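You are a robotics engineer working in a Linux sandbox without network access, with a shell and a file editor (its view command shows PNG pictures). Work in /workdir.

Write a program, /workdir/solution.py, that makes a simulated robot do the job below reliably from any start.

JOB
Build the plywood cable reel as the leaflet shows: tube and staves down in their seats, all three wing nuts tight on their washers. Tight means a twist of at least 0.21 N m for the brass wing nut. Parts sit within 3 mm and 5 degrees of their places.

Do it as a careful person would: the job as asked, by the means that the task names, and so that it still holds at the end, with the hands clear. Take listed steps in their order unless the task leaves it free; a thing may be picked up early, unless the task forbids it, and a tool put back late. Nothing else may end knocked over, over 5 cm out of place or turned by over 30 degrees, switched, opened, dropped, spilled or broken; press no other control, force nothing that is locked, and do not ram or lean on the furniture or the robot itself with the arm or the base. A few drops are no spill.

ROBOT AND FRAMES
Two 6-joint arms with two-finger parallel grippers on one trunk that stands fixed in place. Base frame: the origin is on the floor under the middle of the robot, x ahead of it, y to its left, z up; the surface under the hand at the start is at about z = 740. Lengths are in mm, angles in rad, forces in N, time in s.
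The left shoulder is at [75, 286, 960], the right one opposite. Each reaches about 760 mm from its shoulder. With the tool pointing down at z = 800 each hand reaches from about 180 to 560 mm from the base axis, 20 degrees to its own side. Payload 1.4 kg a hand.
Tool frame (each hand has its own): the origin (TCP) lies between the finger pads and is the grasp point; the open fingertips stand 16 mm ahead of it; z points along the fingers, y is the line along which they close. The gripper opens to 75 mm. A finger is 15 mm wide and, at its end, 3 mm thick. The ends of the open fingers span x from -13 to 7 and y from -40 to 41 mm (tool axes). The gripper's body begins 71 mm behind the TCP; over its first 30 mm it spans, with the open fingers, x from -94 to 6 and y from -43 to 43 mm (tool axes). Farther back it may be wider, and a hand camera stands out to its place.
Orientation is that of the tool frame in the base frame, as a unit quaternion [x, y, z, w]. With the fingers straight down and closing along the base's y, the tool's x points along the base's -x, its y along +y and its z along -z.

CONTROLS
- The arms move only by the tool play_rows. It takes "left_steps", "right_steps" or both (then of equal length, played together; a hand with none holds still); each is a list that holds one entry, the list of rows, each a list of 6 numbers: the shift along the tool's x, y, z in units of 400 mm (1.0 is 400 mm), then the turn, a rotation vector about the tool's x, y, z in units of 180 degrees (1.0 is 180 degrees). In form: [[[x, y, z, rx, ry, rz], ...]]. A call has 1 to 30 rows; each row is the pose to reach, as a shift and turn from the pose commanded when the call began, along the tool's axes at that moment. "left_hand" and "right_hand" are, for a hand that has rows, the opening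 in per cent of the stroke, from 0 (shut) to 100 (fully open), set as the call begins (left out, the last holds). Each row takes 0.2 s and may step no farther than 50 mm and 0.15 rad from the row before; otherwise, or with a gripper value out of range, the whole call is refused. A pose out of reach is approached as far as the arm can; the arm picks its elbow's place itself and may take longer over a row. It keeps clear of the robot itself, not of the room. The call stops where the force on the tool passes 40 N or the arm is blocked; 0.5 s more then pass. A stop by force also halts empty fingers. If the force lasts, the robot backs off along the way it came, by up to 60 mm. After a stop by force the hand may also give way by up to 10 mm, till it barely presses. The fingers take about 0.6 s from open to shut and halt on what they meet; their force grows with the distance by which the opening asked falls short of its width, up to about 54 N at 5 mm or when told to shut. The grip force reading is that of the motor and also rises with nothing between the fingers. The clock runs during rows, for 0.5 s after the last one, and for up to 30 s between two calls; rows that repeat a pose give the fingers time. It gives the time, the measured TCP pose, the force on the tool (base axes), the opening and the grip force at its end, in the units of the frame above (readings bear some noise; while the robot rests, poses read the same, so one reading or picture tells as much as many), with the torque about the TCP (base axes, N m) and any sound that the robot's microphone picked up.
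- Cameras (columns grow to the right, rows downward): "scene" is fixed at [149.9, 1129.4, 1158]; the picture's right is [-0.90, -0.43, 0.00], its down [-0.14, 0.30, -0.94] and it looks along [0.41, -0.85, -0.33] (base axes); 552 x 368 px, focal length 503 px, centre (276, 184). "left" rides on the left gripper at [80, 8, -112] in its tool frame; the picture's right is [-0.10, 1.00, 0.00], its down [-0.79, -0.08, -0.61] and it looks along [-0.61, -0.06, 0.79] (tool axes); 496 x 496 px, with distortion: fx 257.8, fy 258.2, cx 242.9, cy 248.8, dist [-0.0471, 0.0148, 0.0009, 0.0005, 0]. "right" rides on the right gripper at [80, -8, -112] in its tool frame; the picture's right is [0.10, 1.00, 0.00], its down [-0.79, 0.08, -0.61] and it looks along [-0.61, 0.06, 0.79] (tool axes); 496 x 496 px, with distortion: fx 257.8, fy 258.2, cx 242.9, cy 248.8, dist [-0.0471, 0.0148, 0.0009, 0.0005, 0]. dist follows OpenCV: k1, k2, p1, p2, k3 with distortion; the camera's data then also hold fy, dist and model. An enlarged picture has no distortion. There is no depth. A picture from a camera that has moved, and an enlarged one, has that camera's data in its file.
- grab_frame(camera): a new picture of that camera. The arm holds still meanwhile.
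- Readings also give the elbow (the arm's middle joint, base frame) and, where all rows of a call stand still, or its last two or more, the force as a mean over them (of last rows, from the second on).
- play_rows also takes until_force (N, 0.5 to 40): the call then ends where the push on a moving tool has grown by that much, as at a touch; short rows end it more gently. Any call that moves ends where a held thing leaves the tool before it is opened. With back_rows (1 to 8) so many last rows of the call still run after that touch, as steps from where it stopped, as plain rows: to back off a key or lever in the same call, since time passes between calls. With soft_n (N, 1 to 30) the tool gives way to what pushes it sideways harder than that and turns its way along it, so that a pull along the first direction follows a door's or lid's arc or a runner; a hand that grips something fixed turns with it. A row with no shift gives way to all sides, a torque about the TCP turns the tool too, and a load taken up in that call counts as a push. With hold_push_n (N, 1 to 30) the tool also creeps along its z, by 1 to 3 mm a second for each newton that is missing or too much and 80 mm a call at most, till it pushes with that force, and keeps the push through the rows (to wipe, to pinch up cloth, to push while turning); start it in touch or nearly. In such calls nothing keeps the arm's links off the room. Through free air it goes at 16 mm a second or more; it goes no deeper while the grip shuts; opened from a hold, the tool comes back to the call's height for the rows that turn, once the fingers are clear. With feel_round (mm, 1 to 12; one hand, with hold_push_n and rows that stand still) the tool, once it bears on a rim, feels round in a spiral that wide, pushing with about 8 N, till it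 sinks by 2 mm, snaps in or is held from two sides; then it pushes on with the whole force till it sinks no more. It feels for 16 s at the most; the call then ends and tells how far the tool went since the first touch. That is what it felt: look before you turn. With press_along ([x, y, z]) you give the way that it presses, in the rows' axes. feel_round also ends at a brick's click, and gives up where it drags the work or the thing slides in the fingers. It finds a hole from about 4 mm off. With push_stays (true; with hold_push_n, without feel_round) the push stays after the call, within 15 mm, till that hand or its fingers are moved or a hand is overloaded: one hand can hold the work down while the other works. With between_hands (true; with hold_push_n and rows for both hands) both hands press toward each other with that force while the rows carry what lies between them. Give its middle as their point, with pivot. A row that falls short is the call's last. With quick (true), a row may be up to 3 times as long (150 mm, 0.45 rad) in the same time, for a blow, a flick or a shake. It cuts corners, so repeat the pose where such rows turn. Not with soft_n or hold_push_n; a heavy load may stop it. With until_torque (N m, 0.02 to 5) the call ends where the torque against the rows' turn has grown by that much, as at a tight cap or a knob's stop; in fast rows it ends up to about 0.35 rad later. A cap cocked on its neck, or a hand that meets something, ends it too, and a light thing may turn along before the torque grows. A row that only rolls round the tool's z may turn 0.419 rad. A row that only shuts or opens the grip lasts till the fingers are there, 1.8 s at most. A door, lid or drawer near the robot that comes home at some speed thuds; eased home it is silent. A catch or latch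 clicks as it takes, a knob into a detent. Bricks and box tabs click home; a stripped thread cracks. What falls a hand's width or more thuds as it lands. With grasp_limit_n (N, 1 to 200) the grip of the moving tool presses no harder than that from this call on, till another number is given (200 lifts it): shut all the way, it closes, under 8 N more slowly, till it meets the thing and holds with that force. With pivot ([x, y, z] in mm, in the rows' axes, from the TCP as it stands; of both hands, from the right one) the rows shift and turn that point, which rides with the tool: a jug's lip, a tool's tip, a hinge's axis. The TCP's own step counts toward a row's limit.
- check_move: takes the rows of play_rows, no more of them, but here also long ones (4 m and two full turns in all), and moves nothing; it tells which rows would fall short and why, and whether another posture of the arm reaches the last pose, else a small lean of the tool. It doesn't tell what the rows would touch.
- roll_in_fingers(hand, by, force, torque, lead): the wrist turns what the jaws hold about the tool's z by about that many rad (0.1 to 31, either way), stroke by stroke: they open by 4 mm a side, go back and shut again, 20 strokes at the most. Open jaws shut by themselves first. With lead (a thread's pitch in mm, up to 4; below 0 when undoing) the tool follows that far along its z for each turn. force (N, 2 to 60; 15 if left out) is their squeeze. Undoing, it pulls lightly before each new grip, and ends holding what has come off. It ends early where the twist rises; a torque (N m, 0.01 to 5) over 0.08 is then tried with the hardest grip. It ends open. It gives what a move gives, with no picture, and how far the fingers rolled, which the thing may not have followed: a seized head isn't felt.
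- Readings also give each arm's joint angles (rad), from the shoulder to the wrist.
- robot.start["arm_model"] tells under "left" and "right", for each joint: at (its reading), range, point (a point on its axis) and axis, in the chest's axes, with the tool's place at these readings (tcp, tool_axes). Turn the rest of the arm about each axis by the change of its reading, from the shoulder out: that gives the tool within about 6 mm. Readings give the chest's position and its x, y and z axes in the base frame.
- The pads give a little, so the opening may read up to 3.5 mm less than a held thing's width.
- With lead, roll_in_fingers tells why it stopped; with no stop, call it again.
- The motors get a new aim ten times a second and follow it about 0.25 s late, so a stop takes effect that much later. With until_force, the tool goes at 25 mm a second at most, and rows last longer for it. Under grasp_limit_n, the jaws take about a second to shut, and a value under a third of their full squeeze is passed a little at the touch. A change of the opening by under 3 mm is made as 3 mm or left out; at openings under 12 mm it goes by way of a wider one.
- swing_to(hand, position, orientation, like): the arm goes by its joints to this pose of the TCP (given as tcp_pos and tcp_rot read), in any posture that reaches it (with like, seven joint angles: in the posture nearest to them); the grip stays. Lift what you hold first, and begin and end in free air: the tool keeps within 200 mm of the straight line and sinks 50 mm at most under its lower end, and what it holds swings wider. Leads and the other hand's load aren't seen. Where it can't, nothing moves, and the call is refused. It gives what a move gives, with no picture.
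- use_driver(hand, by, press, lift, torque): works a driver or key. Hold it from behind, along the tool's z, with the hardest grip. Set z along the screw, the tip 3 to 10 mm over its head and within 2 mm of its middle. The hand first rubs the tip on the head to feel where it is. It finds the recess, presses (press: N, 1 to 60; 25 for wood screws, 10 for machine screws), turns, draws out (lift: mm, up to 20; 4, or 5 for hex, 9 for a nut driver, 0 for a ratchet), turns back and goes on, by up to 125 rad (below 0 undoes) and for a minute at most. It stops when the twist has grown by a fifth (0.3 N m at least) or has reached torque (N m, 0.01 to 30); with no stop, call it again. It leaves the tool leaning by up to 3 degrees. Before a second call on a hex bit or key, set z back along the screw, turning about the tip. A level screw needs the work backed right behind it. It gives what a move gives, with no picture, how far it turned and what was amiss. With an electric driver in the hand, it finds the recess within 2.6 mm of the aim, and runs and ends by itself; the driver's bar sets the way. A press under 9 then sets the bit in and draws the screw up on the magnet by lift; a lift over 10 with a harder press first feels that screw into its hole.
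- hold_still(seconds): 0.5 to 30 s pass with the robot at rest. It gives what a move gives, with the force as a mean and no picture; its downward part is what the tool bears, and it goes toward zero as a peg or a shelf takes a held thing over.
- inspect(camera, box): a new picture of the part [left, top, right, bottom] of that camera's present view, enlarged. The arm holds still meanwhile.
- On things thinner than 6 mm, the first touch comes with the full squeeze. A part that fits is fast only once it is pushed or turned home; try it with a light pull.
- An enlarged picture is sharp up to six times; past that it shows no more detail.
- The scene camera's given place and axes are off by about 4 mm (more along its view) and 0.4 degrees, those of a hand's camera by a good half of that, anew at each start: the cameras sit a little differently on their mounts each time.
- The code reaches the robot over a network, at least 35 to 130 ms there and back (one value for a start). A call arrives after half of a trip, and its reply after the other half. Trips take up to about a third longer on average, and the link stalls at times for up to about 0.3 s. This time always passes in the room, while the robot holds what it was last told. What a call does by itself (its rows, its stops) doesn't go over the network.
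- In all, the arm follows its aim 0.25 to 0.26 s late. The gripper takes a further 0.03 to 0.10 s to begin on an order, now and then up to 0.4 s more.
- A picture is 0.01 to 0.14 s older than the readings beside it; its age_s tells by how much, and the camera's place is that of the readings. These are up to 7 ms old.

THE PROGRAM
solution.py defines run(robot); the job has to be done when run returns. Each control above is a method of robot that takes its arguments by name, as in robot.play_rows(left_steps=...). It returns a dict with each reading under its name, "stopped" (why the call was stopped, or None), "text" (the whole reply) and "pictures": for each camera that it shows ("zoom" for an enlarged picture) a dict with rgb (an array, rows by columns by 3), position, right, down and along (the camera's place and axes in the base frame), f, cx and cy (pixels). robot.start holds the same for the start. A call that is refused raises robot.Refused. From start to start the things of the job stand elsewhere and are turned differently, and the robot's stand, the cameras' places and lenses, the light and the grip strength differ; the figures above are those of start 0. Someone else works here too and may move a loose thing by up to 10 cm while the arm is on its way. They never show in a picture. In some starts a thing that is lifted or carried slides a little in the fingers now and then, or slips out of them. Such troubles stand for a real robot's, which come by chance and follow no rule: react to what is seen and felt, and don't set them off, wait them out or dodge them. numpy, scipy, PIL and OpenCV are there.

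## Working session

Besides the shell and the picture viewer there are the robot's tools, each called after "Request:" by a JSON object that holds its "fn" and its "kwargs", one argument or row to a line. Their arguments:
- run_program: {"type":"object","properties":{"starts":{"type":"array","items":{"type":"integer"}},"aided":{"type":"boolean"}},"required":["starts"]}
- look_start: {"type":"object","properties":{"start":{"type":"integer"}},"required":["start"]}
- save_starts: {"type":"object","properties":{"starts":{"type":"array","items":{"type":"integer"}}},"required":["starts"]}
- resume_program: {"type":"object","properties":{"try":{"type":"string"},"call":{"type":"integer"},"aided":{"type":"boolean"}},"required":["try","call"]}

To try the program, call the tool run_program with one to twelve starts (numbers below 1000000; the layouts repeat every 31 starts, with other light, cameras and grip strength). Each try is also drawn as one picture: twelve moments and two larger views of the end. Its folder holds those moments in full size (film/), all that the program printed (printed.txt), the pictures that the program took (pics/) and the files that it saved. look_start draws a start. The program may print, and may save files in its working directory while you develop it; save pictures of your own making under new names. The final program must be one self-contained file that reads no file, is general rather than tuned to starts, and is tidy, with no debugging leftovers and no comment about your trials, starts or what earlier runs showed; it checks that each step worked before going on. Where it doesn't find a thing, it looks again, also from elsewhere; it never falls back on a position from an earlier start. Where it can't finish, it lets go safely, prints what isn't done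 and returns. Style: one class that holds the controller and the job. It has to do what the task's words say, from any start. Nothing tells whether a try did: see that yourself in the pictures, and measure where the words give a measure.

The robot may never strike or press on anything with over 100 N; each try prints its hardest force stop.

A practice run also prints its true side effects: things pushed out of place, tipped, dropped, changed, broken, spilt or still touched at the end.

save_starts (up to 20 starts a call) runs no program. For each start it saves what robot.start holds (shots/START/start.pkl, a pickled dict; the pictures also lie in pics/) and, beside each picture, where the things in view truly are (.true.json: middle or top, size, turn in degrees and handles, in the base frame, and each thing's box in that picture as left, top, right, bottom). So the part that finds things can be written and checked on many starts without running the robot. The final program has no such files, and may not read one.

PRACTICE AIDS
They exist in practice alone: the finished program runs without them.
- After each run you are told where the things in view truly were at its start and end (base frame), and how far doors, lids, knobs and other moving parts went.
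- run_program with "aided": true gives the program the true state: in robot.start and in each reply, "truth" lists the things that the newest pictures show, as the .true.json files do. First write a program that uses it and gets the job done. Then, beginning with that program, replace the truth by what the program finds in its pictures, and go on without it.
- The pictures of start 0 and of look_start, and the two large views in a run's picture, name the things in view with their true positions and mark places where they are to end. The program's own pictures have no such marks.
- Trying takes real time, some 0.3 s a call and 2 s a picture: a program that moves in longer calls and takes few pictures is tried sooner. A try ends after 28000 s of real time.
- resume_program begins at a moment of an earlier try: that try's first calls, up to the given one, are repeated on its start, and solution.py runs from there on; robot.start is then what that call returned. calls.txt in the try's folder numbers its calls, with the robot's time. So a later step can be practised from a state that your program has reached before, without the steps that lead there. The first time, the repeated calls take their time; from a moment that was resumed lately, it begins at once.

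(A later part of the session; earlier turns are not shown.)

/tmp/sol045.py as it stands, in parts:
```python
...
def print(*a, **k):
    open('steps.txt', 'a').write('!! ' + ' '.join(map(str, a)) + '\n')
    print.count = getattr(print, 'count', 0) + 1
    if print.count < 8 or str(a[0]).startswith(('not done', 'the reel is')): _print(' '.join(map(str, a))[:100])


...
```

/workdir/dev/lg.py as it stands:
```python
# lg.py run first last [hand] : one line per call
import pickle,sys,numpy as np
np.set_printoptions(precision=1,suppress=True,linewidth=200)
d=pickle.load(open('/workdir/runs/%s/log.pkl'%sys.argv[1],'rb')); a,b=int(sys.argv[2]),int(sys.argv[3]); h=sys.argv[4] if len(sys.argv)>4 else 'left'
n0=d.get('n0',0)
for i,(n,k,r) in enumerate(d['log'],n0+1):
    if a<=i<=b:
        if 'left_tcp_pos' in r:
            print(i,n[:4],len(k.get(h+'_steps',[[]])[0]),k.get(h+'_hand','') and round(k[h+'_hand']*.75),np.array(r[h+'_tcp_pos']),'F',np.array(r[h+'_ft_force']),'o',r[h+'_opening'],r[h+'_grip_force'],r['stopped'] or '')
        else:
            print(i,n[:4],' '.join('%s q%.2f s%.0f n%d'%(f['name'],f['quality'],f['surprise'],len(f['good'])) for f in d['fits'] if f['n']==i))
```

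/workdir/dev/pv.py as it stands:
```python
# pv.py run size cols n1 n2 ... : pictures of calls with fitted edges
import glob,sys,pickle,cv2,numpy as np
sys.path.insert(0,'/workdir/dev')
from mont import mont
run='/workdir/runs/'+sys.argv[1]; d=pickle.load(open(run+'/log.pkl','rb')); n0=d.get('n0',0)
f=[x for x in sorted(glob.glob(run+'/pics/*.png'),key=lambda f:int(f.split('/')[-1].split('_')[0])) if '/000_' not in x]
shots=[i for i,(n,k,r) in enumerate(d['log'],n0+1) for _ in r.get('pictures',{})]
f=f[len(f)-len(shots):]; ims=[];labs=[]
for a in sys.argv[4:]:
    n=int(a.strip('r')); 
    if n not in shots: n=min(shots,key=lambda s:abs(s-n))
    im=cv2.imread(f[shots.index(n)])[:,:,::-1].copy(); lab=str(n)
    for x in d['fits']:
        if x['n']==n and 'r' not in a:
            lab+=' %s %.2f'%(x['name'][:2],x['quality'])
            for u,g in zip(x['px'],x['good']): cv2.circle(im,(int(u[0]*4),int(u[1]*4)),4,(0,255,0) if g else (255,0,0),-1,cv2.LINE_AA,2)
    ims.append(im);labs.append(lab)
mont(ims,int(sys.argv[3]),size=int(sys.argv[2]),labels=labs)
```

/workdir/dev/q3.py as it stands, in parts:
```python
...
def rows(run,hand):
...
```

Request:
{"fn": "run_program", "kwargs": {
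  "starts": [84,85,74,67],
  "aided": false
}}

```text
start 84: the program ran to its end; ended at 1045 s after 678 calls; force stops 0; side effects: none; picture: runs/047_start84/film.png
truly, at the start (base frame, mm): bottom flange with tie rods middle [497.0, 183.0, 820.0], turned -96.0 degrees; arbor tube middle [681.0, 115.0, 808.0], turned 149.0 degrees; drum stave middle [397.0, -331.0, 803.0], turned -16.0 degrees; drum stave middle [472.0, -191.0, 803.0], turned -78.0 degrees; drum stave middle [679.0, -243.0, 803.0], turned -111.0 degrees; top flange middle [440.0, 580.0, 766.0], turned 145.0 degrees; hub plate middle [658.0, -92.0, 748.0], turned -175.0 degrees; wide washer middle [475.0, -19.0, 757.0], turned -85.0 degrees; wide washer middle [479.0, -63.0, 757.0], turned -85.0 degrees; wide washer middle [483.0, -107.0, 757.0], turned -85.0 degrees; brass wing nut middle [353.0, -214.0, 745.0], turned -115.0 degrees; brass wing nut middle [344.0, -63.0, 745.0], turned 120.0 degrees; brass wing nut middle [320.0, 144.0, 745.0], turned 127.0 degrees; hardware board middle [444.0, -66.0, 748.0], turned -85.0 degrees
truly, at the end (base frame, mm): bottom flange with tie rods middle [450.0, 254.0, 820.0], turned -88.0 degrees; arbor tube middle [450.0, 254.0, 814.0], turned -133.0 degrees; drum stave middle [505.0, 255.0, 809.0], turned 2.0 degrees; drum stave middle [424.0, 206.0, 809.0], turned -118.0 degrees; drum stave middle [422.0, 300.0, 809.0], turned 122.0 degrees; top flange middle [450.0, 254.0, 875.0], turned 32.0 degrees; hub plate middle [450.0, 254.0, 892.0], turned 152.0 degrees; wide washer middle [498.0, 255.0, 887.0], turned -22.0 degrees; wide washer middle [428.0, 211.0, 887.0], turned -69.0 degrees; wide washer middle [425.0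, 294.0, 887.0], turned -158.0 degrees; brass wing nut middle [498.0, 255.0, 897.0], turned -153.0 degrees; brass wing nut middle [425.0, 295.0, 897.0], turned -143.0 degrees; brass wing nut middle [428.0, 211.0, 897.0], turned -173.0 degrees; flange rest middle [447.0, 504.0, 752.0], turned -98.0 degrees
the board is not quite where it was
the reel is built and its nuts are tight

start 85: the program ran to its end; ended at 1135 s after 721 calls; force stops 0; side effects: none; picture: runs/047_start85/film.png
truly, at the start (base frame, mm): bottom flange with tie rods middle [506.0, 208.0, 820.0], turned -93.0 degrees; arbor tube middle [636.0, 405.0, 808.0], turned 71.0 degrees; drum stave middle [306.0, -196.0, 803.0], turned 8.0 degrees; drum stave middle [428.0, -215.0, 803.0], turned -119.0 degrees; drum stave middle [595.0, -228.0, 803.0], turned 95.0 degrees; top flange middle [408.0, 557.0, 765.0], turned -167.0 degrees; hub plate middle [592.0, -45.0, 748.0], turned 5.0 degrees; wide washer middle [400.0, 19.0, 757.0], turned -90.0 degrees; wide washer middle [400.0, -25.0, 757.0], turned -90.0 degrees; wide washer middle [400.0, -69.0, 757.0], turned -90.0 degrees; brass wing nut middle [475.0, -20.0, 745.0], turned -172.0 degrees; brass wing nut middle [281.0, 115.0, 745.0], turned 64.0 degrees; brass wing nut middle [485.0, -74.0, 745.0], turned 112.0 degrees; hardware board middle [365.0, -25.0, 748.0], turned -90.0 degrees; flange rest middle [386.0, 482.0, 752.0], turned -96.0 degrees
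truly, at the end (base frame, mm): bottom flange with tie rods middle [426.0, 224.0, 820.0], turned -95.0 degrees; arbor tube middle [426.0, 224.0, 814.0], turned 125.0 degrees; drum stave middle [403.0, 273.0, 809.0], turned 115.0 degrees; drum stave middle [480.0, 220.0, 809.0], turned -5.0 degrees; drum stave middle [395.0, 180.0, 809.0], turned -125.0 degrees; top flange middle [427.0, 223.0, 875.0], turned 145.0 degrees; hub plate middle [425.0, 224.0, 892.0], turned 25.0 degrees; wide washer middle [406.0, 267.0, 887.0], turned -171.0 degrees; wide washer middle [474.0, 220.0, 887.0], turned -82.0 degrees; brass wing nut middle [399.0, 185.0, 897.0], turned -140.0 degrees; brass wing nut middle [406.0, 268.0, 897.0], turned -142.0 degrees; brass wing nut middle [474.0, 220.0, 897.0], turned -160.0 degrees; flange rest middle [386.0, 482.0, 752.0], turned -96.0 degrees
the board is not quite where it was
the reel is built and its nuts are tight

start 74: the program ran to its end; ended at 1920 s after 1250 calls; force stops 1, the hardest at 44 N; side effects: none; picture: runs/047_start74/film.png
truly, at the start (base frame, mm): bottom flange with tie rods middle [550.0, -3.0, 820.0], turned 3.0 degrees; arbor tube middle [645.0, 195.0, 808.0], turned 111.0 degrees; drum stave middle [262.0, -182.0, 803.0], turned -179.0 degrees; drum stave middle [453.0, -390.0, 803.0], turned 8.0 degrees; drum stave middle [703.0, -313.0, 803.0], turned -83.0 degrees; top flange middle [406.0, 342.0, 764.0], turned -34.0 degrees; hub plate middle [560.0, -225.0, 748.0], turned -90.0 degrees; wide washer middle [400.0, -181.0, 757.0], turned -90.0 degrees; wide washer middle [400.0, -225.0, 757.0], turned -90.0 degrees; wide washer middle [400.0, -269.0, 757.0], turned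 -90.0 degrees; brass wing nut middle [331.0, -303.0, 746.0], turned 119.0 degrees; brass wing nut middle [331.0, -96.0, 745.0], turned 111.0 degrees; brass wing nut middle [458.0, -273.0, 745.0], turned -36.0 degrees; hardware board middle [365.0, -225.0, 748.0], turned -90.0 degrees; flange rest middle [372.0, 263.0, 752.0], turned -97.0 degrees
truly, at the end (base frame, mm): bottom flange with tie rods middle [340.0, -81.0, 820.0], turned 45.0 degrees; arbor tube middle [339.0, -81.0, 814.0], turned 173.0 degrees; drum stave middle [300.0, -43.0, 809.0], turned 136.0 degrees; drum stave middle [325.0, -133.0, 809.0], turned -105.0 degrees; drum stave middle [392.0, -67.0, 809.0], turned 15.0 degrees; top flange middle [339.0, -81.0, 875.0], turned -75.0 degrees; hub plate middle [340.0, -82.0, 892.0], turned 45.0 degrees; wide washer middle [386.0, -69.0, 887.0], turned -17.0 degrees; wide washer middle [305.0, -47.0, 887.0], turned -34.0 degrees; wide washer middle [327.0, -127.0, 887.0], turned -59.0 degrees; brass wing nut middle [306.0, -47.0, 903.0], turned -139.0 degrees; brass wing nut middle [251.0, -56.0, 893.0], turned -45.0 degrees; brass wing nut middle [527.0, -42.0, 749.0], turned 119.0 degrees; hardware board middle [378.0, -277.0, 748.0], turned -77.0 degrees; flange rest middle [372.0, 262.0, 752.0], turned -97.0 degrees
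the stave 2 doesn't go in
the reel was not where it had been
   STOP 254 stopped in row 6 (right hand): the held thing left the tool; the commanded pose is now t
the move was cut short: stopped in row 6 (right hand): the held thing left the tool; the commanded p
no way to move the nut 0
no way to move the nut 0
   STOP 655 stopped in row 6 (right hand): the held thing left the tool; the commanded pose is now t
Traceback (most recent call last):
  File "solution.py", line 2420, in survey_pictures
    views += [self.shoot(hand) for hand in hands]
              ~~~~~~~~~~^^^^^^
  File "solution.py", line 2662, in shoot
    view = super().shoot(camera, points)
  File "solution.py", line 925, in shoot
    picture = self.robot.grab_frame(camera=camera)["pictures"][camera]
              ~~~~~~~~~~~~~~~~~~~~~^^^^^^^^^^^^^^^
  File "solution.py", line 2631, in call
    if self.n > self.cap: raise SystemError('call cap')
                          ^^^^^^^^^^^^^^^^^^^^^^^^^^^^^
SystemError: call cap

start 67: the program ran to its end; ended at 580 s after 381 calls; force stops 0; side effects: none; picture: runs/047_start67/film.png
truly, at the start (base frame, mm): bottom flange with tie rods middle [507.0, 196.0, 820.0], turned 92.0 degrees; arbor tube middle [617.0, 435.0, 808.0], turned 78.0 degrees; drum stave middle [399.0, -207.0, 803.0], turned 23.0 degrees; drum stave middle [488.0, -177.0, 803.0], turned 6.0 degrees; drum stave middle [615.0, -236.0, 803.0], turned 61.0 degrees; top flange middle [446.0, 535.0, 768.0], turned -91.0 degrees; hub plate middle [612.0, -39.0, 748.0], turned -94.0 degrees; wide washer middle [431.0, 12.0, 757.0], turned -92.0 degrees; wide washer middle [430.0, -32.0, 757.0], turned -92.0 degrees; wide washer middle [428.0, -76.0, 757.0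], turned -92.0 degrees; brass wing nut middle [296.0, -185.0, 745.0], turned 68.0 degrees; brass wing nut middle [320.0, -227.0, 745.0], turned 176.0 degrees; brass wing nut middle [550.0, -132.0, 745.0], turned -138.0 degrees; hardware board middle [395.0, -30.0, 748.0], turned -92.0 degrees
truly, at the end (base frame, mm): bottom flange with tie rods middle [442.0, 209.0, 820.0], turned 88.0 degrees; arbor tube middle [443.0, 209.0, 814.0], turned 87.0 degrees; drum stave middle [467.0, 161.0, 809.0], turned -63.0 degrees; drum stave middle [388.0, 211.0, 809.0], turned 178.0 degrees; top flange middle [442.0, 209.0, 875.0], turned -152.0 degrees; hub plate middle [612.0, -39.0, 748.0], turned -94.0 degrees; wide washer middle [431.0, 12.0, 757.0], turned -92.0 degrees; wide washer middle [430.0, -32.0, 757.0], turned -92.0 degrees; wide washer middle [428.0, -76.0, 757.0], turned -92.0 degrees; brass wing nut middle [296.0, -185.0, 745.0], turned 68.0 degrees; brass wing nut middle [320.0, -227.0, 745.0], turned 176.0 degrees; brass wing nut middle [550.0, -132.0, 745.0], turned -138.0 degrees; flange rest middle [446.0, 535.0, 752.0], turned -91.0 degrees
the top is not down in its seat
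the jaws missed the top
the jaws missed the top
the jaws missed the top
the jaws missed the top
the jaws missed the top
the jaws missed the top
not done: top, hub, washer 0, washer 1, washer 2, nut 0, nut 1, nut 2
```

```bash
cd /workdir; grep -v "twist\|stroke" runs/047_start67/steps.txt | sed -n 25,60p | cut -c1-170; echo; grep -v "twist\|stroke" runs/047_start74/steps.txt | cut -c1-150 | head -190
```

```text
[149 211s] plan stave 2 r172/32
[171 234s] stave 2 lowered 6.1
[172 235s] stave 2 pressed -1.17
[176 238s] stave 2 seated True [-0.58 -0.15  0.8  -0.03  0.3   0.24] 0.65
[176 238s] END stave 2 done
[176 238s] plan top l6/2
[185 260s] plan top l120/2
[201 272s] top touched -1.66
[201 272s] top lowered -1.69
[216 283s] top lowered 10.08
[217 285s] top pressed 7.28
[221 289s] top seated True [ 0.62 -0.31  1.87 -0.22 -0.47 -0.06] 3.1
!! the top is not down in its seat
[221 289s] RECOVER
[221 289s] plan top l21/3
!! the jaws missed the top
[230 304s] RECOVER
[232 308s] plan top l16/3
!! the jaws missed the top
[239 320s] RECOVER
[241 323s] plan top l11/3
!! the jaws missed the top
[248 335s] RECOVER
[250 338s] plan top l6/3
!! the jaws missed the top
[257 351s] RECOVER
[259 354s] plan top l26/3
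!! the jaws missed the top
[266 368s] RECOVER
[268 371s] plan top l91/3
!! the jaws missed the top
[275 388s] RECOVER
[277 391s] plan top l101/3
!! the jaws missed the top
[285 404s] RECOVER
[287 408s] plan top l96/3

[21 17s] survey nut 2:0.64
[21 17s] plan hub r156/7
[30 47s] plan hub r240/4
[37 60s] END hub 
[37 60s] plan nut 0 r36/17
[44 79s] plan nut 0 r370/13
[56 102s] find nut 0 0.77 [ 289. -349.  749.] 98
[56 102s] END nut 0 
[68 134s] stationed [364.  53. 747.]
[68 134s] plan tube l5/4
[76 149s] plan tube l528/3
[86 160s] tube lowered 5.47
[87 161s] tube pressed 0.02
[91 164s] tube seated True [-0.71  0.35 -0.28 -0.05  0.21 -0.06] -0.22
[91 164s] END tube done
[91 164s] plan stave 2 r3/0
[99 178s] plan stave 2 r172/0
[122 197s] stave 2 touched -1.1
[122 197s] stave 2 lowered -2.02
[137 207s] stave 2 touched 0.94
[137 207s] stave 2 lowered 1.07
[156 221s] stave 2 touched 2.01
[156 221s] stave 2 lowered 1.92
[180 240s] stave 2 touched 0.94
[180 240s] stave 2 lowered 0.05
[203 258s] stave 2 touched -2.58
[203 258s] stave 2 lowered -2.69
!! the stave 2 doesn't go in
[204 260s] RECOVER
[205 262s] plan stave 2 r172/8
[214 274s] find flange 0.87 [363.  54. 746.] 0
!! the reel was not where it had been
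[214 274s] RECOVER
[220 289s] plan stave 2 l2/2
[228 303s] plan stave 2 l172/0
[239 316s] stave 2 lowered 5.5
[240 318s] stave 2 pressed -0.15
[244 321s] stave 2 seated True [-0.58  0.37 -1.39 -0.08 -0.06  0.55] -1.26
[244 321s] END stave 2 done
[244 321s] plan stave 0 r19/2
[253 337s] plan stave 0 r172/2
!!    STOP 254 stopped in row 6 (right hand): the held thing left the tool; the commanded pose is now the measured one
!! the move was cut short: stopped in row 6 (right hand): the held thing left the tool; the commanded pose is now the measured one
[255 341s] RECOVER
[259 347s] find stave 0 0.87 [ 469. -398.  753.] 91
[259 347s] plan stave 0 r151/13 r140/2
[259 347s] plan stave 0 r147/14 r12/2
[267 362s] plan stave 0 r172/14 r139/0
[273 374s] plan stave 0 r139/0
[280 385s] plan stave 0 r172/0
[294 398s] stave 0 lowered 5.99
[295 399s] stave 0 pressed -0.98
[299 402s] stave 0 seated True [-0.4  -0.25 -1.12 -0.01  0.01 -0.23] -1.12
[299 402s] END stave 0 done
[299 402s] plan stave 1 r29/5
[306 413s] plan stave 1 r172/4
[318 422s] stave 1 touched -1.49
[318 422s] stave 1 lowered -1.02
[327 427s] stave 1 touched -0.95
[327 427s] stave 1 lowered -0.86
[338 433s] stave 1 touched -0.35
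[338 433s] stave 1 lowered -0.64
[347 438s] stave 1 touched -0.73
[347 438s] stave 1 lowered -0.22
[362 448s] stave 1 touched 4.15
[362 448s] stave 1 lowered 3.49
[363 449s] stave 1 pressed 0.97
[367 453s] stave 1 seated True [-0.65  0.25 -0.43 -0.1  -0.07 -0.03] -0.27
[367 453s] END stave 1 done
[367 453s] plan top l76/2
[380 475s] plan top l120/2
[407 498s] top touched -5.91
[407 498s] top lowered -6.34
[428 515s] top touched -4.53
[428 515s] top lowered -5.05
[452 534s] top touched -6.2
[452 534s] top lowered -6.38
[472 550s] top touched -4.17
[472 550s] top lowered -4.28
[494 569s] top lowered 8.28
[495 571s] top pressed 6.55
[499 575s] top seated True [ 0.59 -0.3  -0.01 -0.01  0.19  0.19] 0.43
[499 575s] END top done
[499 575s] plan hub r132/4
[510 594s] plan hub r240/2
[521 605s] hub lowered 10.12
[522 606s] hub pressed -0.81
[526 610s] hub seated True [-0.17  0.05 -0.57  0.31 -0.03 -0.49] -0.23
[526 610s] END hub done
[526 610s] plan washer 0 r4/16
[529 616s] board 0.64 [ 1.43 -1.17  0.  ] 2.06
[538 627s] plan washer 0 r288/7
[549 637s] washer 0 lowered 5.23
[550 638s] washer 0 pressed 6.88
[554 642s] washer 0 seated True [-0.09  0.51 -0.19 -0.01  0.18  0.01] -0.15
[554 642s] END washer 0 done
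[554 642s] plan washer 2 r4/16
[557 646s] board 0.71 [ 0.29 -1.33  0.  ] 1.5
[565 657s] plan washer 2 r288/9
[577 666s] washer 2 touched 4.06
[577 666s] washer 2 lowered 4.1
[578 668s] washer 2 pressed 9.3
[582 671s] washer 2 seated True [ 0.72 -0.46  0.58 -0.09  0.26  0.  ] 0.64
[582 671s] END washer 2 done
[582 671s] plan washer 1 r4/16
[585 676s] board 0.67 [-0.31  0.61  0.  ] 1.78
[592 685s] plan washer 1 r288/8
[606 696s] washer 1 touched 0.97
[606 696s] washer 1 lowered 0.87
[614 702s] washer 1 lowered 5.19
[615 703s] washer 1 pressed 7.77
[619 707s] washer 1 seated True [-0.26  0.48 -0.27 -0.08  0.08  0.01] -0.25
[619 707s] END washer 1 done
[619 707s] plan nut 0 r5/35 r2/22 l1/5
[629 723s] nut 0 regrasp [-3.2   1.17 15.47]
!! no way to move the nut 0
[635 730s] RECOVER
!! no way to move the nut 0
[635 730s] RECOVER
[640 744s] plan nut 0 r5/35 r2/22 l1/5
[645 752s] nut 0 regrasp [-2.83  0.55 15.5 ]
!!    STOP 655 stopped in row 6 (right hand): the held thing left the tool; the commanded pose is now the measured one
!! the move was cut short: stopped in row 6 (right hand): the held thing left the tool; the commanded pose is now the measured one
[656 764s] RECOVER
[662 769s] find nut 0 0.93 [ 279. -344.  744.] 112
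[662 769s] plan nut 0 r4/35 r2/22 l1/5
[670 783s] plan nut 0 r370/32 r2/22 l1/5
[676 796s] plan nut 0 r2/22 l1/5
[687 816s] plan nut 0 r370/18 l1/5
[694 834s] plan nut 0 l1/5
[705 858s] nut 0 regrasp [-4.93  4.62 20.43]
[713 868s] nut 0 regrasp [-4.61  4.97 20.37]
[721 879s] nut 0 regrasp [-4.49  4.99 21.4 ]
!! the jaws missed the nut 0
[723 882s] RECOVER
[725 885s] plan nut 0 l1/15
[735 901s] nut 0 regrasp [-4.1   5.45 22.92]
[743 910s] nut 0 regrasp [-2.74  3.58 21.21]
[751 920s] nut 0 regrasp [-4.6   5.5  20.39]
!! the jaws missed the nut 0
[753 923s] RECOVER
[755 926s] plan nut 0 l1/25
[765 943s] nut 0 regrasp [-4.69  4.58 21.47]
!! the jaws missed the nut 0
[775 955s] RECOVER
[777 958s] plan nut 0 r219/29 l0/5
[784 980s] plan nut 0 r370/25 l0/5
[796 1005s] find nut 0 0.77 [456.  14. 884.] 107
[796 1005s] plan nut 0 l40/47 l2/23 l0/5
!! the nut 0 is not where it was
[798 1017s] RECOVER
[798 1017s] END nut 0 
!! the nut 0 could not be brought to its place
[798 1017s] plan nut 2 r88/47 r2/22 l1/5
[802 1029s] board 0.67 [-0.03  7.83  0.  ] 8.78
!! the board is not quite where it was
[802 1029s] plan nut 2 r91/46 r2/22 l1/5
[805 1035s] board 0.77 [-0.12 -0.47  0.  ] 0.6
[809 1045s] plan nut 2 r370/41 r2/22 l1/5
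[820 1063s] find nut 2 0.85 [ 349. -387.  745.] 113
[820 1063s] plan nut 2 r2/22 l1/5
[828 1077s] plan nut 2 r370/18 l1/5
[834 1092s] plan nut 2 l1/5
[845 1116s] nut 2 regrasp [-3.87  4.87 21.82]
[853 1125s] nut 2 regrasp [-3.87  4.02 20.52]
[861 1135s] nut 2 regrasp [-5.06  4.71 19.32]
[864 1139s] plan nut 2 l370/1
[878 1154s] nut 2 lowered -0.21
[887 1161s] nut 2 lowered -0.66
[895 1167s] nut 2 lowered 1.69
!!    STOP 896 stopped in row 3 (left hand): the held thing left the tool; the commanded pose is now the measured one
!! the move was cut short: stopped in row 3 (left hand): the held thing left the tool; the commanded pose is now the measured one
[897 1170s] RECOVER
[898 1172s] plan nut 2 l370/8
!! the nut 2 has shifted in the fingers
[899 1177s] RECOVER
[909 1199s] plan nut 2 r1/8
!! the nut 2 is not where it was
[912 1209s] RECOVER
[918 1214s] find nut 2 0.85 [306.   8. 893.] 2
[918 1214s] plan nut 2 r0/10
[927 1242s] plan nut 2 r370/14
!!    STOP 928 stopped in row 9 (right hand): the held thing left the tool; the commanded pose is now the measured one
!! the move was cut short: stopped in row 9 (right hand): the held thing left the tool; the commanded pose is now the measured one
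[929 1249s] RECOVER
[935 1253s] find nut 2 0.88 [282.  -9. 892.] 0
[935 1253s] plan nut 2 r0/8
!! the jaws missed the nut 2
[942 1277s] RECOVER
[944 1280s] plan nut 2 r0/18
```

View /workdir/runs/047_start74/film.png

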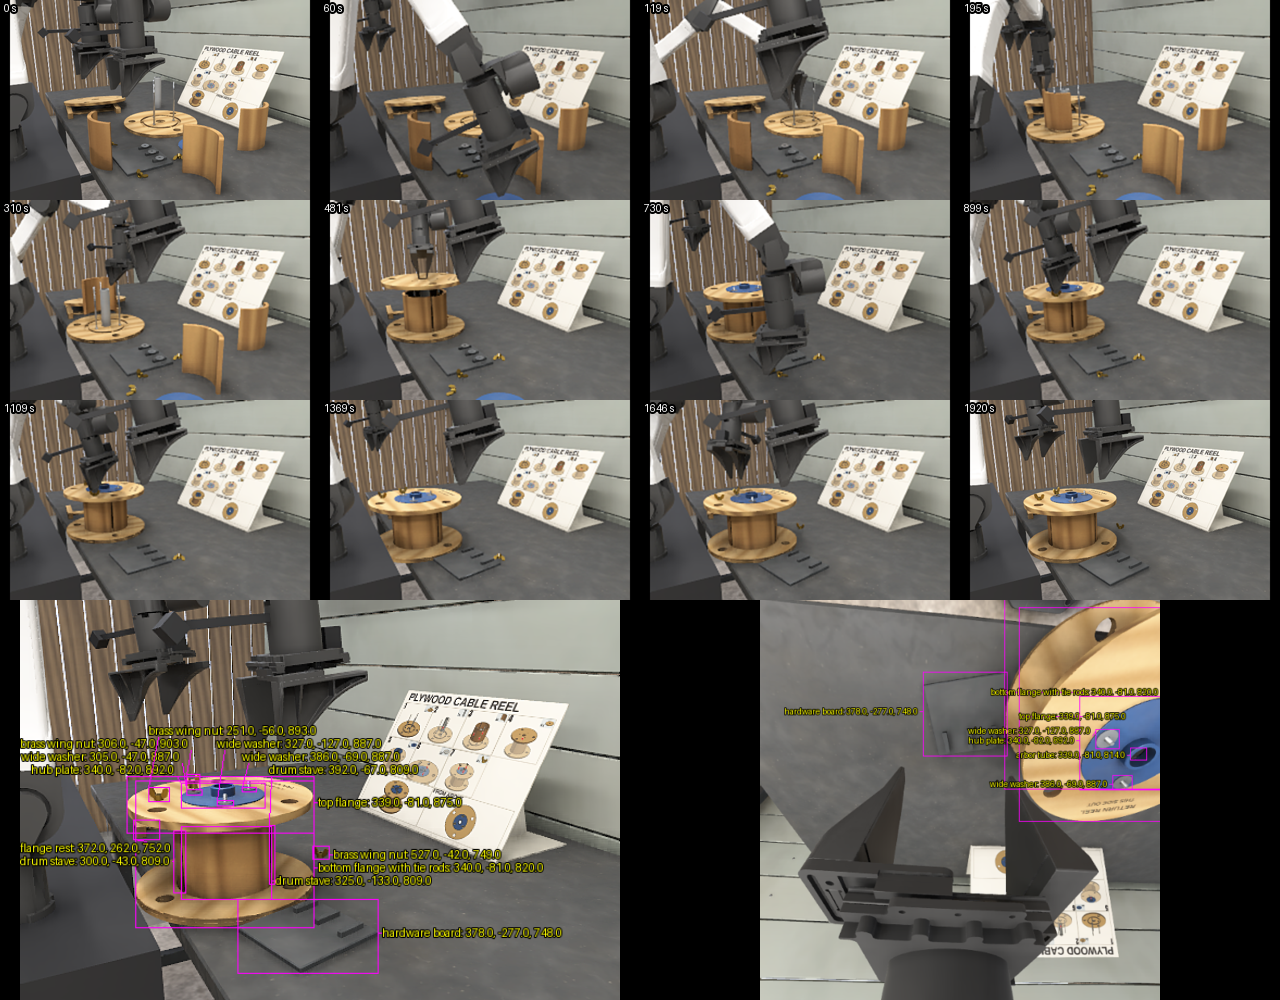

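```bash
cd /workdir; python3 dev/lg.py 047_start74 694 724 left 2>&1 | cut -c1-150; python3 dev/pv.py 047_start74 420 3 693 697 705 713 721 845 2>&1 | tail -3; cat dev/se.py | head -20; sed -n 1,110p src/f_move.py
```

```text
694 play 0  [ 265.1  441.2 1001.5] F [ 0.9 -0.2  0.6] o 5.5 0.0 
695 play 0  [ 265.1  441.2 1001.5] F [-0.2  0.7  0.1] o 5.5 0.1 
696 play 17 32 [288.8 -29.6 960. ] F [-3.7  7.4 -2.8] o 31.5 0.2 
697 insp nut 0 q0.90 s1 n125
698 play 10  [297.  -34.3 916.5] F [-1.  -1.4  3.2] o 31.5 0.0 
699 play 5  [297.9 -34.5 914.6] F [ 0.3 -1.5  3. ] o 31.5 0.3 
700 play 4  [298.2 -34.4 914.8] F [-3.7  2.6 -0.9] o 31.5 0.1 
701 play 4  [299.2 -34.  914.8] F [-2.5  3.1 -1. ] o 31.5 0.0 
702 play 4  [299.4 -34.  914.8] F [-2.2  1.5  0. ] o 31.5 0.0 
703 play 4  [300.  -33.4 914.9] F [-2.7  0.8  0.6] o 31.5 0.0 
704 play 6  [296.8 -34.1 905.9] F [-0.6  2.   1.9] o 31.5 0.2 
705 insp nut 0 q0.89 s0 n127
706 play 3  [300.4 -34.4 922.4] F [ 0.9 -2.2 -1.4] o 31.5 0.0 
707 play 5  [300.1 -33.7 917.8] F [-4.8  6.  -1.8] o 31.5 0.0 
708 play 4  [300.  -33.6 917.6] F [-1.1  1.   1.5] o 31.5 0.1 
709 play 4  [300.1 -33.8 917.5] F [-5.6  6.6 -1.7] o 31.5 0.0 
710 play 4  [300.2 -33.7 917.4] F [-1.9  0.7  1.8] o 31.5 0.1 
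711 play 4  [300.2 -33.7 917.3] F [-1.1  1.2  0.7] o 31.5 0.0 
712 play 7  [297.  -34.3 905.8] F [-1.5  1.7  1. ] o 31.5 0.0 
713 insp nut 0 q0.91 s1 n127
714 play 3  [300.4 -34.4 921.7] F [ 2.1 -2.4 -1.6] o 31.5 0.1 
715 play 5  [299.9 -34.2 919.3] F [-2.2  3.3  1.2] o 31.5 0.0 
716 play 5  [300.1 -34.3 918.3] F [-1.7  3.1  1.1] o 31.5 0.1 
717 play 4  [300.1 -34.3 918.2] F [-1.2  0.6  0.6] o 31.5 0.0 
718 play 4  [300.4 -34.5 918.1] F [ 0.5 -0.2  2.9] o 31.5 0.1 
719 play 4  [300.3 -33.5 917.1] F [ 0.  -0.8  2.4] o 31.5 0.1 
720 play 7  [296.7 -34.3 906.8] F [-0.4  1.5  2.1] o 31.5 0.1 
721 insp nut 0 q0.91 s1 n127
722 play 1 0.0 [295.4 -35.4 908. ] F [0.5 0.5 3.6] o 1.8 32.1 
723 play 1 32 [295.4 -35.3 906.7] F [ 0.7 -0.8  3. ] o 32.0 0.0 
724 play 1 32 [293.3 -37.1 906.6] F [ 5.2 -5.6  1.3] o 32.0 0.1 
import pickle,sys,numpy as np
np.set_printoptions(precision=1,suppress=True,linewidth=200)
L=pickle.load(open('/workdir/runs/%s/log.pkl'%sys.argv[1],'rb')); a,b=int(sys.argv[2]),int(sys.argv[3]); h=sys.argv[4] if len(sys.argv)>4 else 'left'
err={n:(c,e) for n,c,e in L['errors']}
prev=None
for i,(name,k,r) in enumerate(L['log']):
    n=i+1+L['n0']
    if 'state' in r:
        c,q,way,load=r['state'][h]
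        if a<=n<=b: print(n,name[:4],len(k.get(h+'_steps',[[]])[0]),'dq',(q-prev)*1000,'c-q',(c-q)*1000,('err',err[n]) if n in err else '')
        prev=q
    elif a<=n<=b: print(n,name[:4],k.get('camera'),('err',err[n]) if n in err else '')
print(prev)
    # ------------------------------------------------------------ moving

    def solve(self, hand, tools):
        """The joint readings at which the tool truly stands at a pose, or at each of many."""
        true = arm_joints(invert(self.nodes[hand + " base"].pose) @ tools)
        reachable = np.isfinite(true).all(-1)
        q = true.copy()
        for _ in range(3 if true.size < 3000 else 1):
            q[reachable] += true[reachable] - self.true_joints(hand, q[reachable])
        return q

    def lag_terms(self, hand, q, way):
        """What the command must lead a joint by is made of a bias, friction, friction from weight, and the load's pull."""
        own, carried = weight_torques(q, *self.load(hand))
        return np.stack(np.broadcast_arrays(1.0, way, way * np.abs(own + carried), -carried / STIFFNESS), -1)

    def lead(self, hand, q, way):
        """The command that holds the joints at q, or just turns them the given ways."""
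        return q + dot(self.lag_terms(hand, q, way), self.arms[hand].lag)

    def send(self, commands, opening=None, **options):
        """Plays rows of joint commands, for one hand or both."""
        rows = {}
        for hand, joints in commands.items():
            rows[hand], last = [], self.arms[hand].command
            for q in np.clip(joints, LOWEST + 0.004, HIGHEST - 0.004):
                rows[hand] += list(subdivided(last, q, 3 if options.get("quick") else 1))
                last = q
        length = max(map(len, rows.values()))
        rows = {hand: np.array(joints + joints[-1:] * (length - len(joints))) for hand, joints in rows.items()}
        if opening is not None:
            options.update({hand + "_hand": float(np.clip(opening / 0.75, 0, 100)) for hand in rows})
        for first in range(0, length, 30):
            for hand, joints in rows.items():
                arm, joints = self.arms[hand], joints[first:first + 30]
                steps = untwist(invert(arm_frames(arm.command)[6]) @ arm_frames(joints)[6])
                options[hand + "_steps"] = [(steps / [400, 400, 400, PI, PI, PI]).tolist()]
                arm.command = joints[-1]
            try:
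                reply = self.robot.play_rows(**options)
            except self.robot.Refused as refusal:
                for hand in rows:
                    self.resync(hand)
                raise Trouble(f"the move was refused: {refusal}")
            self.read(reply)
            shortfalls = [float(mm) for mm in re.findall(r"short by ([0-9.]+) mm", reply["text"])]
            if reply["stopped"] or "out of reach" in reply["text"]:
                for hand in rows:
                    self.resync(hand)
                if reply["stopped"] or max(shortfalls, default=np.inf) > 10:
                    raise Trouble("the move was cut short: " + (reply["stopped"] or "out of reach"))

    def play(self, paths, free=True, press=0.0, focus=np.zeros(3), **options):
        """Moves the hands along paths of joint readings, bearing down with a force at a point of the tool.

        In free air the joints' lag is learned from the outcome.
        """
        commands, last_ways = {}, {}
        for hand, path in paths.items():
            ways, way, last = [], np.zeros(6), self.arms[hand].q
            for q in path:
                turning = np.abs(q - last) > PLAY
                way, last = np.where(turning, np.sign(q - last), way), np.where(turning, q, last)
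                ways.append(way)
            last_ways[hand], rests = way, 2 if options.get("quick") else 1
            path = np.vstack([path] + rests * [path[-1:]])
            bearing = weight_torques(path, press / 9.81, focus)[1] / STIFFNESS
            commands[hand] = self.lead(hand, path, np.array(ways + rests * ways[-1:])) + bearing
        paths = {hand: np.vstack([self.arms[hand].q, path]) for hand, path in paths.items()}
        self.send(commands, **options)
        for hand, path in paths.items():
            arm = self.arms[hand]
            for j in range(6):
                far = path[np.abs(path[:, j] - path[-1, j]) > 0.02, j]
                if len(far) and abs(arm.q[j] - far[-1]) > 0.01:
                    arm.way[j] = np.sign(arm.q[j] - far[-1])
                    arm.extra[j] = 0
                    if free and not options.get("quick") and arm.way[j] == last_ways[hand][j]:
                        self.learn_lag(hand, j)

    def read(self, reply):
        for hand, arm in self.arms.items():
            self.note_joints(hand, self.joint_reading(reply, hand))
            arm.opening, arm.torque = reply[hand + "_opening"], reply[hand + "_ft_torque"]

    def note_joints(self, hand, q):
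        arm = self.arms[hand]
        moved = np.abs(q - arm.q) > 0.0007
        arm.way = np.clip(arm.way + moved * (q - arm.q) / PLAY, -1, 1)
        if moved.any():
            self.set_joints(hand, q)
        arm.q = q

    def learn_lag(self, hand, j):
        arm = self.arms[hand]
        terms = self.lag_terms(hand, arm.q, arm.way)[j]
        arm.lag_spread[j] += np.diag(np.square([0.001, 0.0003, 0, 0]))
        lever = arm.lag_spread[j] @ terms
        gain = lever / (terms @ lever + 0.004 ** 2)
        arm.lag[j] += gain * np.clip(arm.command[j] - arm.q[j] - terms @ arm.lag[j], -0.012, 0.012)
        arm.lag_spread[j] -= np.outer(gain, lever)

    def resync(self, hand):
        """At the start and after a stop the robot's own command is unknown; a swing to where the hand stands sets it."""
        arm = self.arms[hand]
        arm.command = arm.q
        for height in (0, 3, 8):
            command = self.lead(hand, arm.q, 0.0)
            tool = shift(z=height) @ arm.base @ arm_frames(np.clip(command, LOWEST + 0.01, HIGHEST - 0.01))[6]
            try:
```

View /workdir/v/a.png

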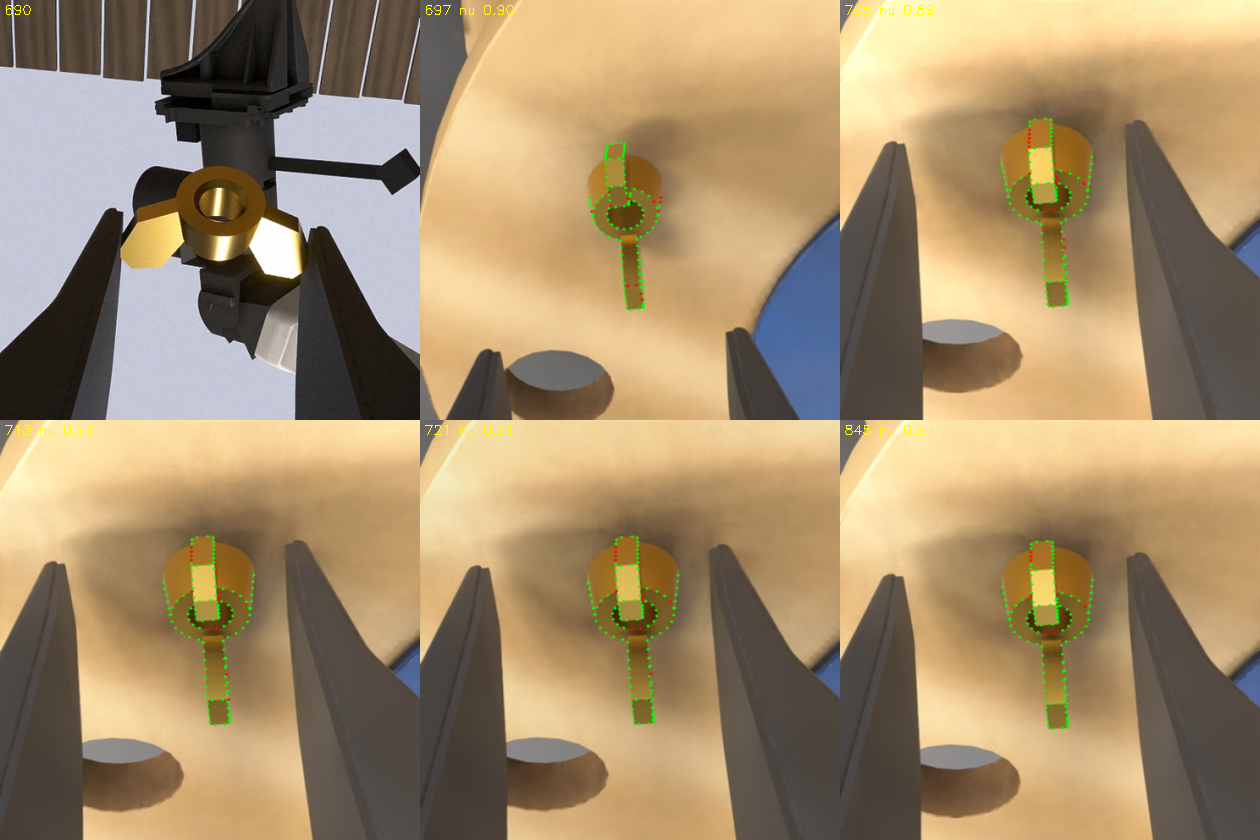

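```bash
cd /workdir; python3 dev/se.py 047_start74 696 722 left 2>&1 | cut -c1-190; sed -n 110,150p src/f_move.py; sed -n '/def lower/,$p' src/f_move.py
```

```text
696 play 17 dq [-1548.    545.6  -483.3   -35.9   161.1  -922.9] c-q [ 12.7  46.  -29.7 -15.1  27.2 -12.6] 
697 insp left 
698 play 10 dq [   7.6   37.   118.4 -159.6    7.2  -19. ] c-q [ 25.8  37.8  14.1 -27.9  27.1   8.8] 
699 play 5 dq [  1.1  -0.3   8.4 -13.4   0.    5.1] c-q [ 27.8  38.    6.7 -16.9  27.1  -8.7] 
700 play 4 dq [ 1.1 -0.  -0.7  0.3 -0.4 -0. ] c-q [ 26.7  38.  -21.8  -0.4  27.5  -7.3] 
701 play 4 dq [ 2.4  0.2 -0.3 -0.5  0.2 -0. ] c-q [ 24.3  37.9 -21.5   0.1  27.3  -7.2] 
702 play 4 dq [ 0.3  0.1 -0.2 -0.2  0.1 -0. ] c-q [ 24.   37.8 -21.3   0.3  27.2  -7.2] 
703 play 4 dq [ 2.3 -0.3  0.1  0.3 -0.3  0. ] c-q [ 21.7  38.  -21.4  -0.   27.5  -7.2] 
704 play 6 dq [-6.  21.5  2.2 -1.1 -3.6 -0.1] c-q [ 12.5  47.1  -4.8 -12.4   8.4  -5.3] 
705 insp left 
706 play 3 dq [  6.1 -38.9  -5.1   3.8   1.6  -1.1] c-q [ 18.2   5.9 -19.4  -2.3  28.5 -18.3] 
707 play 5 dq [-0.2 12.2 -0.7  1.2  0.7  0.3] c-q [ 21.5  40.4 -19.   -3.   28.   -6.8] 
708 play 4 dq [-0.  -0.3  1.3 -0.5 -0.  -0.1] c-q [21.5 44.  -5.6 -2.4 28.3 -6.7] 
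709 play 4 dq [-0.7  3.5 -4.8  3.6  1.7  0. ] c-q [ 22.2  40.6 -15.4  -6.   26.6  -6.8] 
710 play 4 dq [ 0.2 -1.1  1.8 -1.8  0.1  0. ] c-q [ 22.   41.6  -2.6 -12.6  26.9  -6.8] 
711 play 4 dq [ 0.   0.8 -0.5  0.3 -0.   0. ] c-q [ 22.   39.9  -2.  -13.2  26.9  -6.9] 
712 play 7 dq [-5.4 29.1  0.4 -0.3 -4.1 -0.1] c-q [ 11.9  45.2  -2.9 -13.1   9.   -5.3] 
713 insp left 
714 play 3 dq [  5.5 -40.4  -0.4  -0.2   2.2   0. ] c-q [ 18.9   2.5  -2.3 -12.5  27.2  -6.5] 
715 play 5 dq [-0.5  5.6  0.6  0.2 -0.2 -0. ] c-q [ 21.7  43.6  -2.8 -13.1  28.3  -6.8] 
716 play 5 dq [-0.4  2.9 -0.5 -0.5  1.8 -0.1] c-q [ 22.1  43.9  -2.3 -12.6  26.5  -6.7] 
717 play 4 dq [-0.   0.2  0.1 -0.1  0.  -0. ] c-q [ 22.1  43.8  -2.4 -12.5  27.1  -6.7] 
718 play 4 dq [ 0.2 -0.6  1.6 -3.1  0.1  0. ] c-q [21.9 44.3 -4.  -9.5 27.  -6.7] 
719 play 4 dq [0.9 0.6 2.7 0.3 0.4 0.1] c-q [21.  43.7 -6.5 -1.8 26.6 -6.8] 
720 play 7 dq [-6.1 26.   1.1 -0.3 -4.5 -0.1] c-q [ 12.7  48.6  -3.6 -13.2   9.4  -5.3] 
721 insp left 
722 play 1 dq [-1.2 -1.1 -3.2  3.2 -7.1  0. ] c-q [ 13.9  49.6  -0.4 -16.4  16.4  -5.3] 
[-0.8  0.2 -0.   1.3 -0.   0.2]
            try:
                reply = self.robot.swing_to(hand=hand, position=tool[:3, 3].tolist(),
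                                            orientation=Rotation.from_matrix(tool[:3, :3]).as_quat().tolist())
            except self.robot.Refused:
                continue
            self.read(reply)
            arm.command = arm.q if reply["stopped"] else arm_joints(invert(arm.base) @ tool)
            if not reply["stopped"]:
                return

    def glide(self, hand, waypoints, step=7.0, **options):
        """Moves the tool along straight lines, by about step mm a row."""
        tools, last = [], self.pose(hand)
        for goal in waypoints:
            move = untwist(invert(last) @ goal)
            count = int(max(norm(move[:3]), 200 * norm(move[3:])) / step) + 1
            tools += list(last @ twist(np.linspace(0, 1, count + 1)[1:, None] * move))
            last = goal
        path = self.solve(hand, np.array(tools))
        if joint_slack(path).min() < -0.02:
            raise Trouble("a pose is out of reach")
        self.play({hand: path}, **options)

    def nudge(self, hand, wanted):
        """Turns sticking joints by a few mrad, with a short pulse beyond their friction, and learns what that takes."""
        arm = self.arms[hand]
        before, way = arm.q, np.sign(wanted)
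        side, each = (way > 0).astype(int), np.arange(6)
        pulse = self.lead(hand, before, 1.25 * way) + way * arm.extra[each, side] + wanted / PULSE_GAIN
        self.send({hand: np.array([pulse, self.lead(hand, before + wanted, 0.0)])})
        got = way * (arm.q - before)
        short = (np.abs(wanted) - got) / PULSE_GAIN
        arm.extra[each, side] += np.abs(way) * np.where(got < 0.0005, np.clip(short, 0.003, 0.008), 0.35 * short)
        arm.extra = np.clip(arm.extra, -0.012, 0.025)

    def offsets(self, hand, goal, focus):
        """The shift and turn (room axes) from a point of the tool to its goal, and how the joints move that point."""
        tool = self.pose(hand)
        A = adjoint(invert(shift(*spot(tool, focus))) @ tool)
        return A @ untwist(invert(tool) @ goal), A @ arm_screws(self.true_joints(hand, self.arms[hand].q))

    def lower(self, hand, depth, focus=np.zeros(3)):
        """Lowers a point of the tool by the shoulder alone, so that friction keeps the other joints where they are."""
        angle = -depth / self.offsets(hand, self.pose(hand), focus)[1][2, 1]
        shares = np.minimum(np.arange(1, abs(depth) / 4 + 2) * 4 / abs(depth), 1)
        shoulder = np.eye(6)[1]
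        self.send({hand: self.lead(hand, self.arms[hand].q + shares[:, None] * angle * shoulder, np.sign(angle) * shoulder)})

    def release(self, hand, opening):
        """Frees the jaws while the push is taken out of the arm, so that the hand neither dips nor lifts what it held."""
        arm = self.arms[hand]
        self.send({hand: self.lead(hand, arm.q[None], arm.way / 2)}, opening, grasp_limit_n=FULL_GRIP)

    def set_jaws(self, hand, opening, force=FULL_GRIP):
        self.send({hand: self.arms[hand].command[None]}, opening, grasp_limit_n=force)

    def paced(self, corners, first=12.0, last=8.0, fastest=42.0):
        """Rows along straight lines in joint space, short near both ends; a radian counts as 330 mm."""
        fine = np.vstack([corners[:1]] + [np.linspace(a, b, 21)[1:] for a, b in zip(corners, corners[1:])])
        tools = arm_frames(fine)[6]
        steps = untwist(invert(tools[:-1]) @ tools[1:])
        along = np.r_[0, np.cumsum(np.maximum(norm(steps[:, :3]), 330 * norm(steps[:, 3:])) + 1e-6)]
        rate = 1 / np.minimum(np.minimum(first + along, last + (along[-1] - along)), fastest)
        time = np.r_[0, np.cumsum(np.diff(along) * (rate[1:] + rate[:-1]) / 2)]
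        moments = np.linspace(0, time[-1], int(time[-1] + 0.7) + 2)[1:] if time[-1] > 1 else time[-1:]
        return np.array([np.interp(moments, time, joint) for joint in fine.T]).T

    def move(self, hand, goal, opening=None):
        """Brings the joints through free air to the given readings."""
        if joint_slack(goal) < 0:
            raise Trouble("a pose is out of reach")
        self.play({hand: self.route(hand, goal, max(self.arms[hand].opening, opening or 0))}, opening=opening)

    def park(self, hand):
        """Takes an arm aside, to where it least hides the reel from the scene camera."""
        goals = arm_joints(np.array([pointing(polar(250, heading, 40), heading, 0.2) for heading in SIDE[hand] * PARK_HEADINGS]))
        balls = self.arm_balls(hand, goals, 40)
        aside = segment_distance(balls[..., :3], self.pose("scene camera")[:3, 3], self.centre("reel") + 70 * UP) - balls[..., 3]
        goal = goals[np.minimum(aside.min(1) // 25, 3).argmax()]
        if np.abs(goal - self.arms[hand].q).max() > 0.1:
            self.move(hand, goal)

    def travel(self, hand, tool, opening=None):
        """Brings the tool through free air to a pose, with the other arm out of the way."""
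        self.park(OTHER[hand])
        self.move(hand, self.solve(hand, tool), opening)
```

```bash
cd /workdir; cat > /tmp/c1.py <<'E'
import pickle,sys,numpy as np
np.set_printoptions(precision=0,suppress=True,linewidth=220)
for run in sys.argv[1:]:
  L=pickle.load(open('/workdir/runs/%s/log.pkl'%run,'rb'))
  for h in ('left','right'):
    print(run,h); prev=None; rows=[]
    for i,(name,k,r) in enumerate(L['log'],1):
        if 'state' in r:
            c,q,way,load=r['state'][h]
            if name=='swing_to' and k['hand']==h: print('  swing',i,r['stopped'],((c-q)*1000))
            if prev is not None and h+'_steps' in k and len(k[h+'_steps'][0])>6: rows.append((i,q-prev,(c-q)*1000,q))
            prev=q
    for lo in range(0,1000,125):
        s=''
        for j in range(6):
            p=[r[2][j] for r in rows if lo<=r[0]<lo+125 and r[1][j]>0.03]; m=[r[2][j] for r in rows if lo<=r[0]<lo+125 and r[1][j]<-0.03]
            s+=' | %4.0f %4.0f'%(np.median(p) if p else np.nan,np.median(m) if m else np.nan)
        print('  %4d'%lo,s)
E
python3 /tmp/c1.py 047_start74 047_start84 2>&1; grep -n "swing_to" runs/047_start74/calls.txt | head -20 | cut -c1-200
```

```text
047_start74 left
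  swing 1 None [ 1.  0.  0.  0. -0. -0.]
  swing 897 None [-1. -1. -0.  0. -1.  5.]
  swing 992 None [-3.  1. -1.  2.  0.  0.]
     0  |    6  -10 |   25  -19 |   11  -19 |   11  -12 |   14  -16 |   12  -14
   125  |    6   -6 |   12  -19 |   16  -16 |    6  -12 |    5   -9 |   15  -14
   250  |  nan   -0 |   15  nan |    8  nan |  nan  -20 |  nan   -2 |    6  nan
   375  |  nan    2 |  nan  -41 |   18  -25 |  -10  -36 |  nan  nan |    2  nan
   500  |   12  nan |  nan  -28 |   26  nan |  -11  nan |   19  nan |  nan  -28
   625  |  nan   13 |   41   -6 |    8  -23 |   -2  -19 |   27  nan |  nan  -13
   750  |   14    5 |   40   -7 |   16  -18 |   -1  -27 |   33    3 |   -5  -23
   875  |    9  -16 |  -11  -20 |   18  -15 |    7  -14 |   20  -14 |   16  -15
047_start74 right
  swing 2 None [ 1. -0.  1. -1.  1.  0.]
  swing 255 None [-0.  0. -0. -0.  0.  0.]
  swing 656 None [ 3.  0.  0. -2. -1. -0.]
  swing 929 None [  0.  -0.   0.  -2.  -2. -10.]
  swing 1015 None [-1.  9.  3. -8. -9. -3.]
     0  |    5   -5 |   16  -17 |    9  -14 |   11  -16 |    8  -12 |   13  -11
   125  |   10   -2 |   16  -18 |   11  -16 |   11  -13 |    5  -11 |   11   -4
   250  |    5   -6 |   18  -22 |    9  -15 |   13  -14 |   11  -11 |   13  -12
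   375  |  nan  nan |  nan  nan |  nan  nan |  nan  nan |  nan  nan |  nan  nan
   500  |    4   -7 |   16  -20 |   11  -18 |   14  -19 |    5  -12 |   11  -10
   625  |    8   -7 |   14  -16 |   10  -15 |   14  -19 |   10  -13 |   11  -13
   750  |    8   -5 |   15  -19 |   11  -16 |   15  -15 |   14  -10 |   11  -11
   875  |    6   -5 |   16  -20 |    9  -23 |   16  -11 |   10  -15 |   19   -6
047_start84 left
  swing 1 None [-1.  0.  0.  0.  0.  0.]
     0  |    5   -4 |   22  -21 |    9  -19 |   10  -14 |   16  -15 |   11   -8
   125  |    5   -2 |   26  -25 |    6  -20 |   12  -15 |   15  -14 |   11   -8
   250  |    4   -5 |   23  -24 |   12  -19 |    9  -16 |   11  -19 |   16  -16
   375  |    4   -4 |   31   -7 |   25   -4 |   12   -3 |   13  -17 |   20  -14
   500  |    4   -8 |   28   -5 |   22   -2 |   13   -0 |   12  -17 |   21  -14
   625  |    5  nan |   36   -8 |   29    4 |   12    7 |   11  -14 |   19  -13
   750  |  nan  nan |  nan  nan |  nan  nan |  nan  nan |  nan  nan |  nan  nan
   875  |  nan  nan |  nan  nan |  nan  nan |  nan  nan |  nan  nan |  nan  nan
047_start84 right
  swing 2 None [-1.  0.  0. -0.  1.  0.]
     0  |    3   -5 |   22  -14 |    9  -18 |   12  -14 |   36  -11 |    8  -11
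   125  |  nan  nan |  nan  nan |  nan  nan |  nan  nan |  nan  nan |  nan  nan
   250  |    5   -6 |   19  -23 |   11  -20 |   18  -16 |   16  -15 |    9  -15
   375  |    4   -5 |   20  -22 |    9  -15 |   11  -17 |   17  -10 |   12  -14
   500  |    6   -4 |   15  -22 |    9  -15 |   10  -13 |   12  -14 |   15  -10
   625  |  nan  nan |  nan  nan |  nan  nan |  nan  nan |  nan  nan |  nan  nan
   750  |  nan  nan |  nan  nan |  nan  nan |  nan  nan |  nan  nan |  nan  nan
   875  |  nan  nan |  nan  nan |  nan  nan |  nan  nan |  nan  nan |  nan  nan
1:1 1.4 s swing_to
2:2 2.1 s swing_to
255:255 340.9 s swing_to
656:656 764.5 s swing_to
897:897 1169.6 s swing_to
929:929 1248.9 s swing_to
992:992 1356.3 s swing_to
1015:1015 1398.7 s swing_to
```

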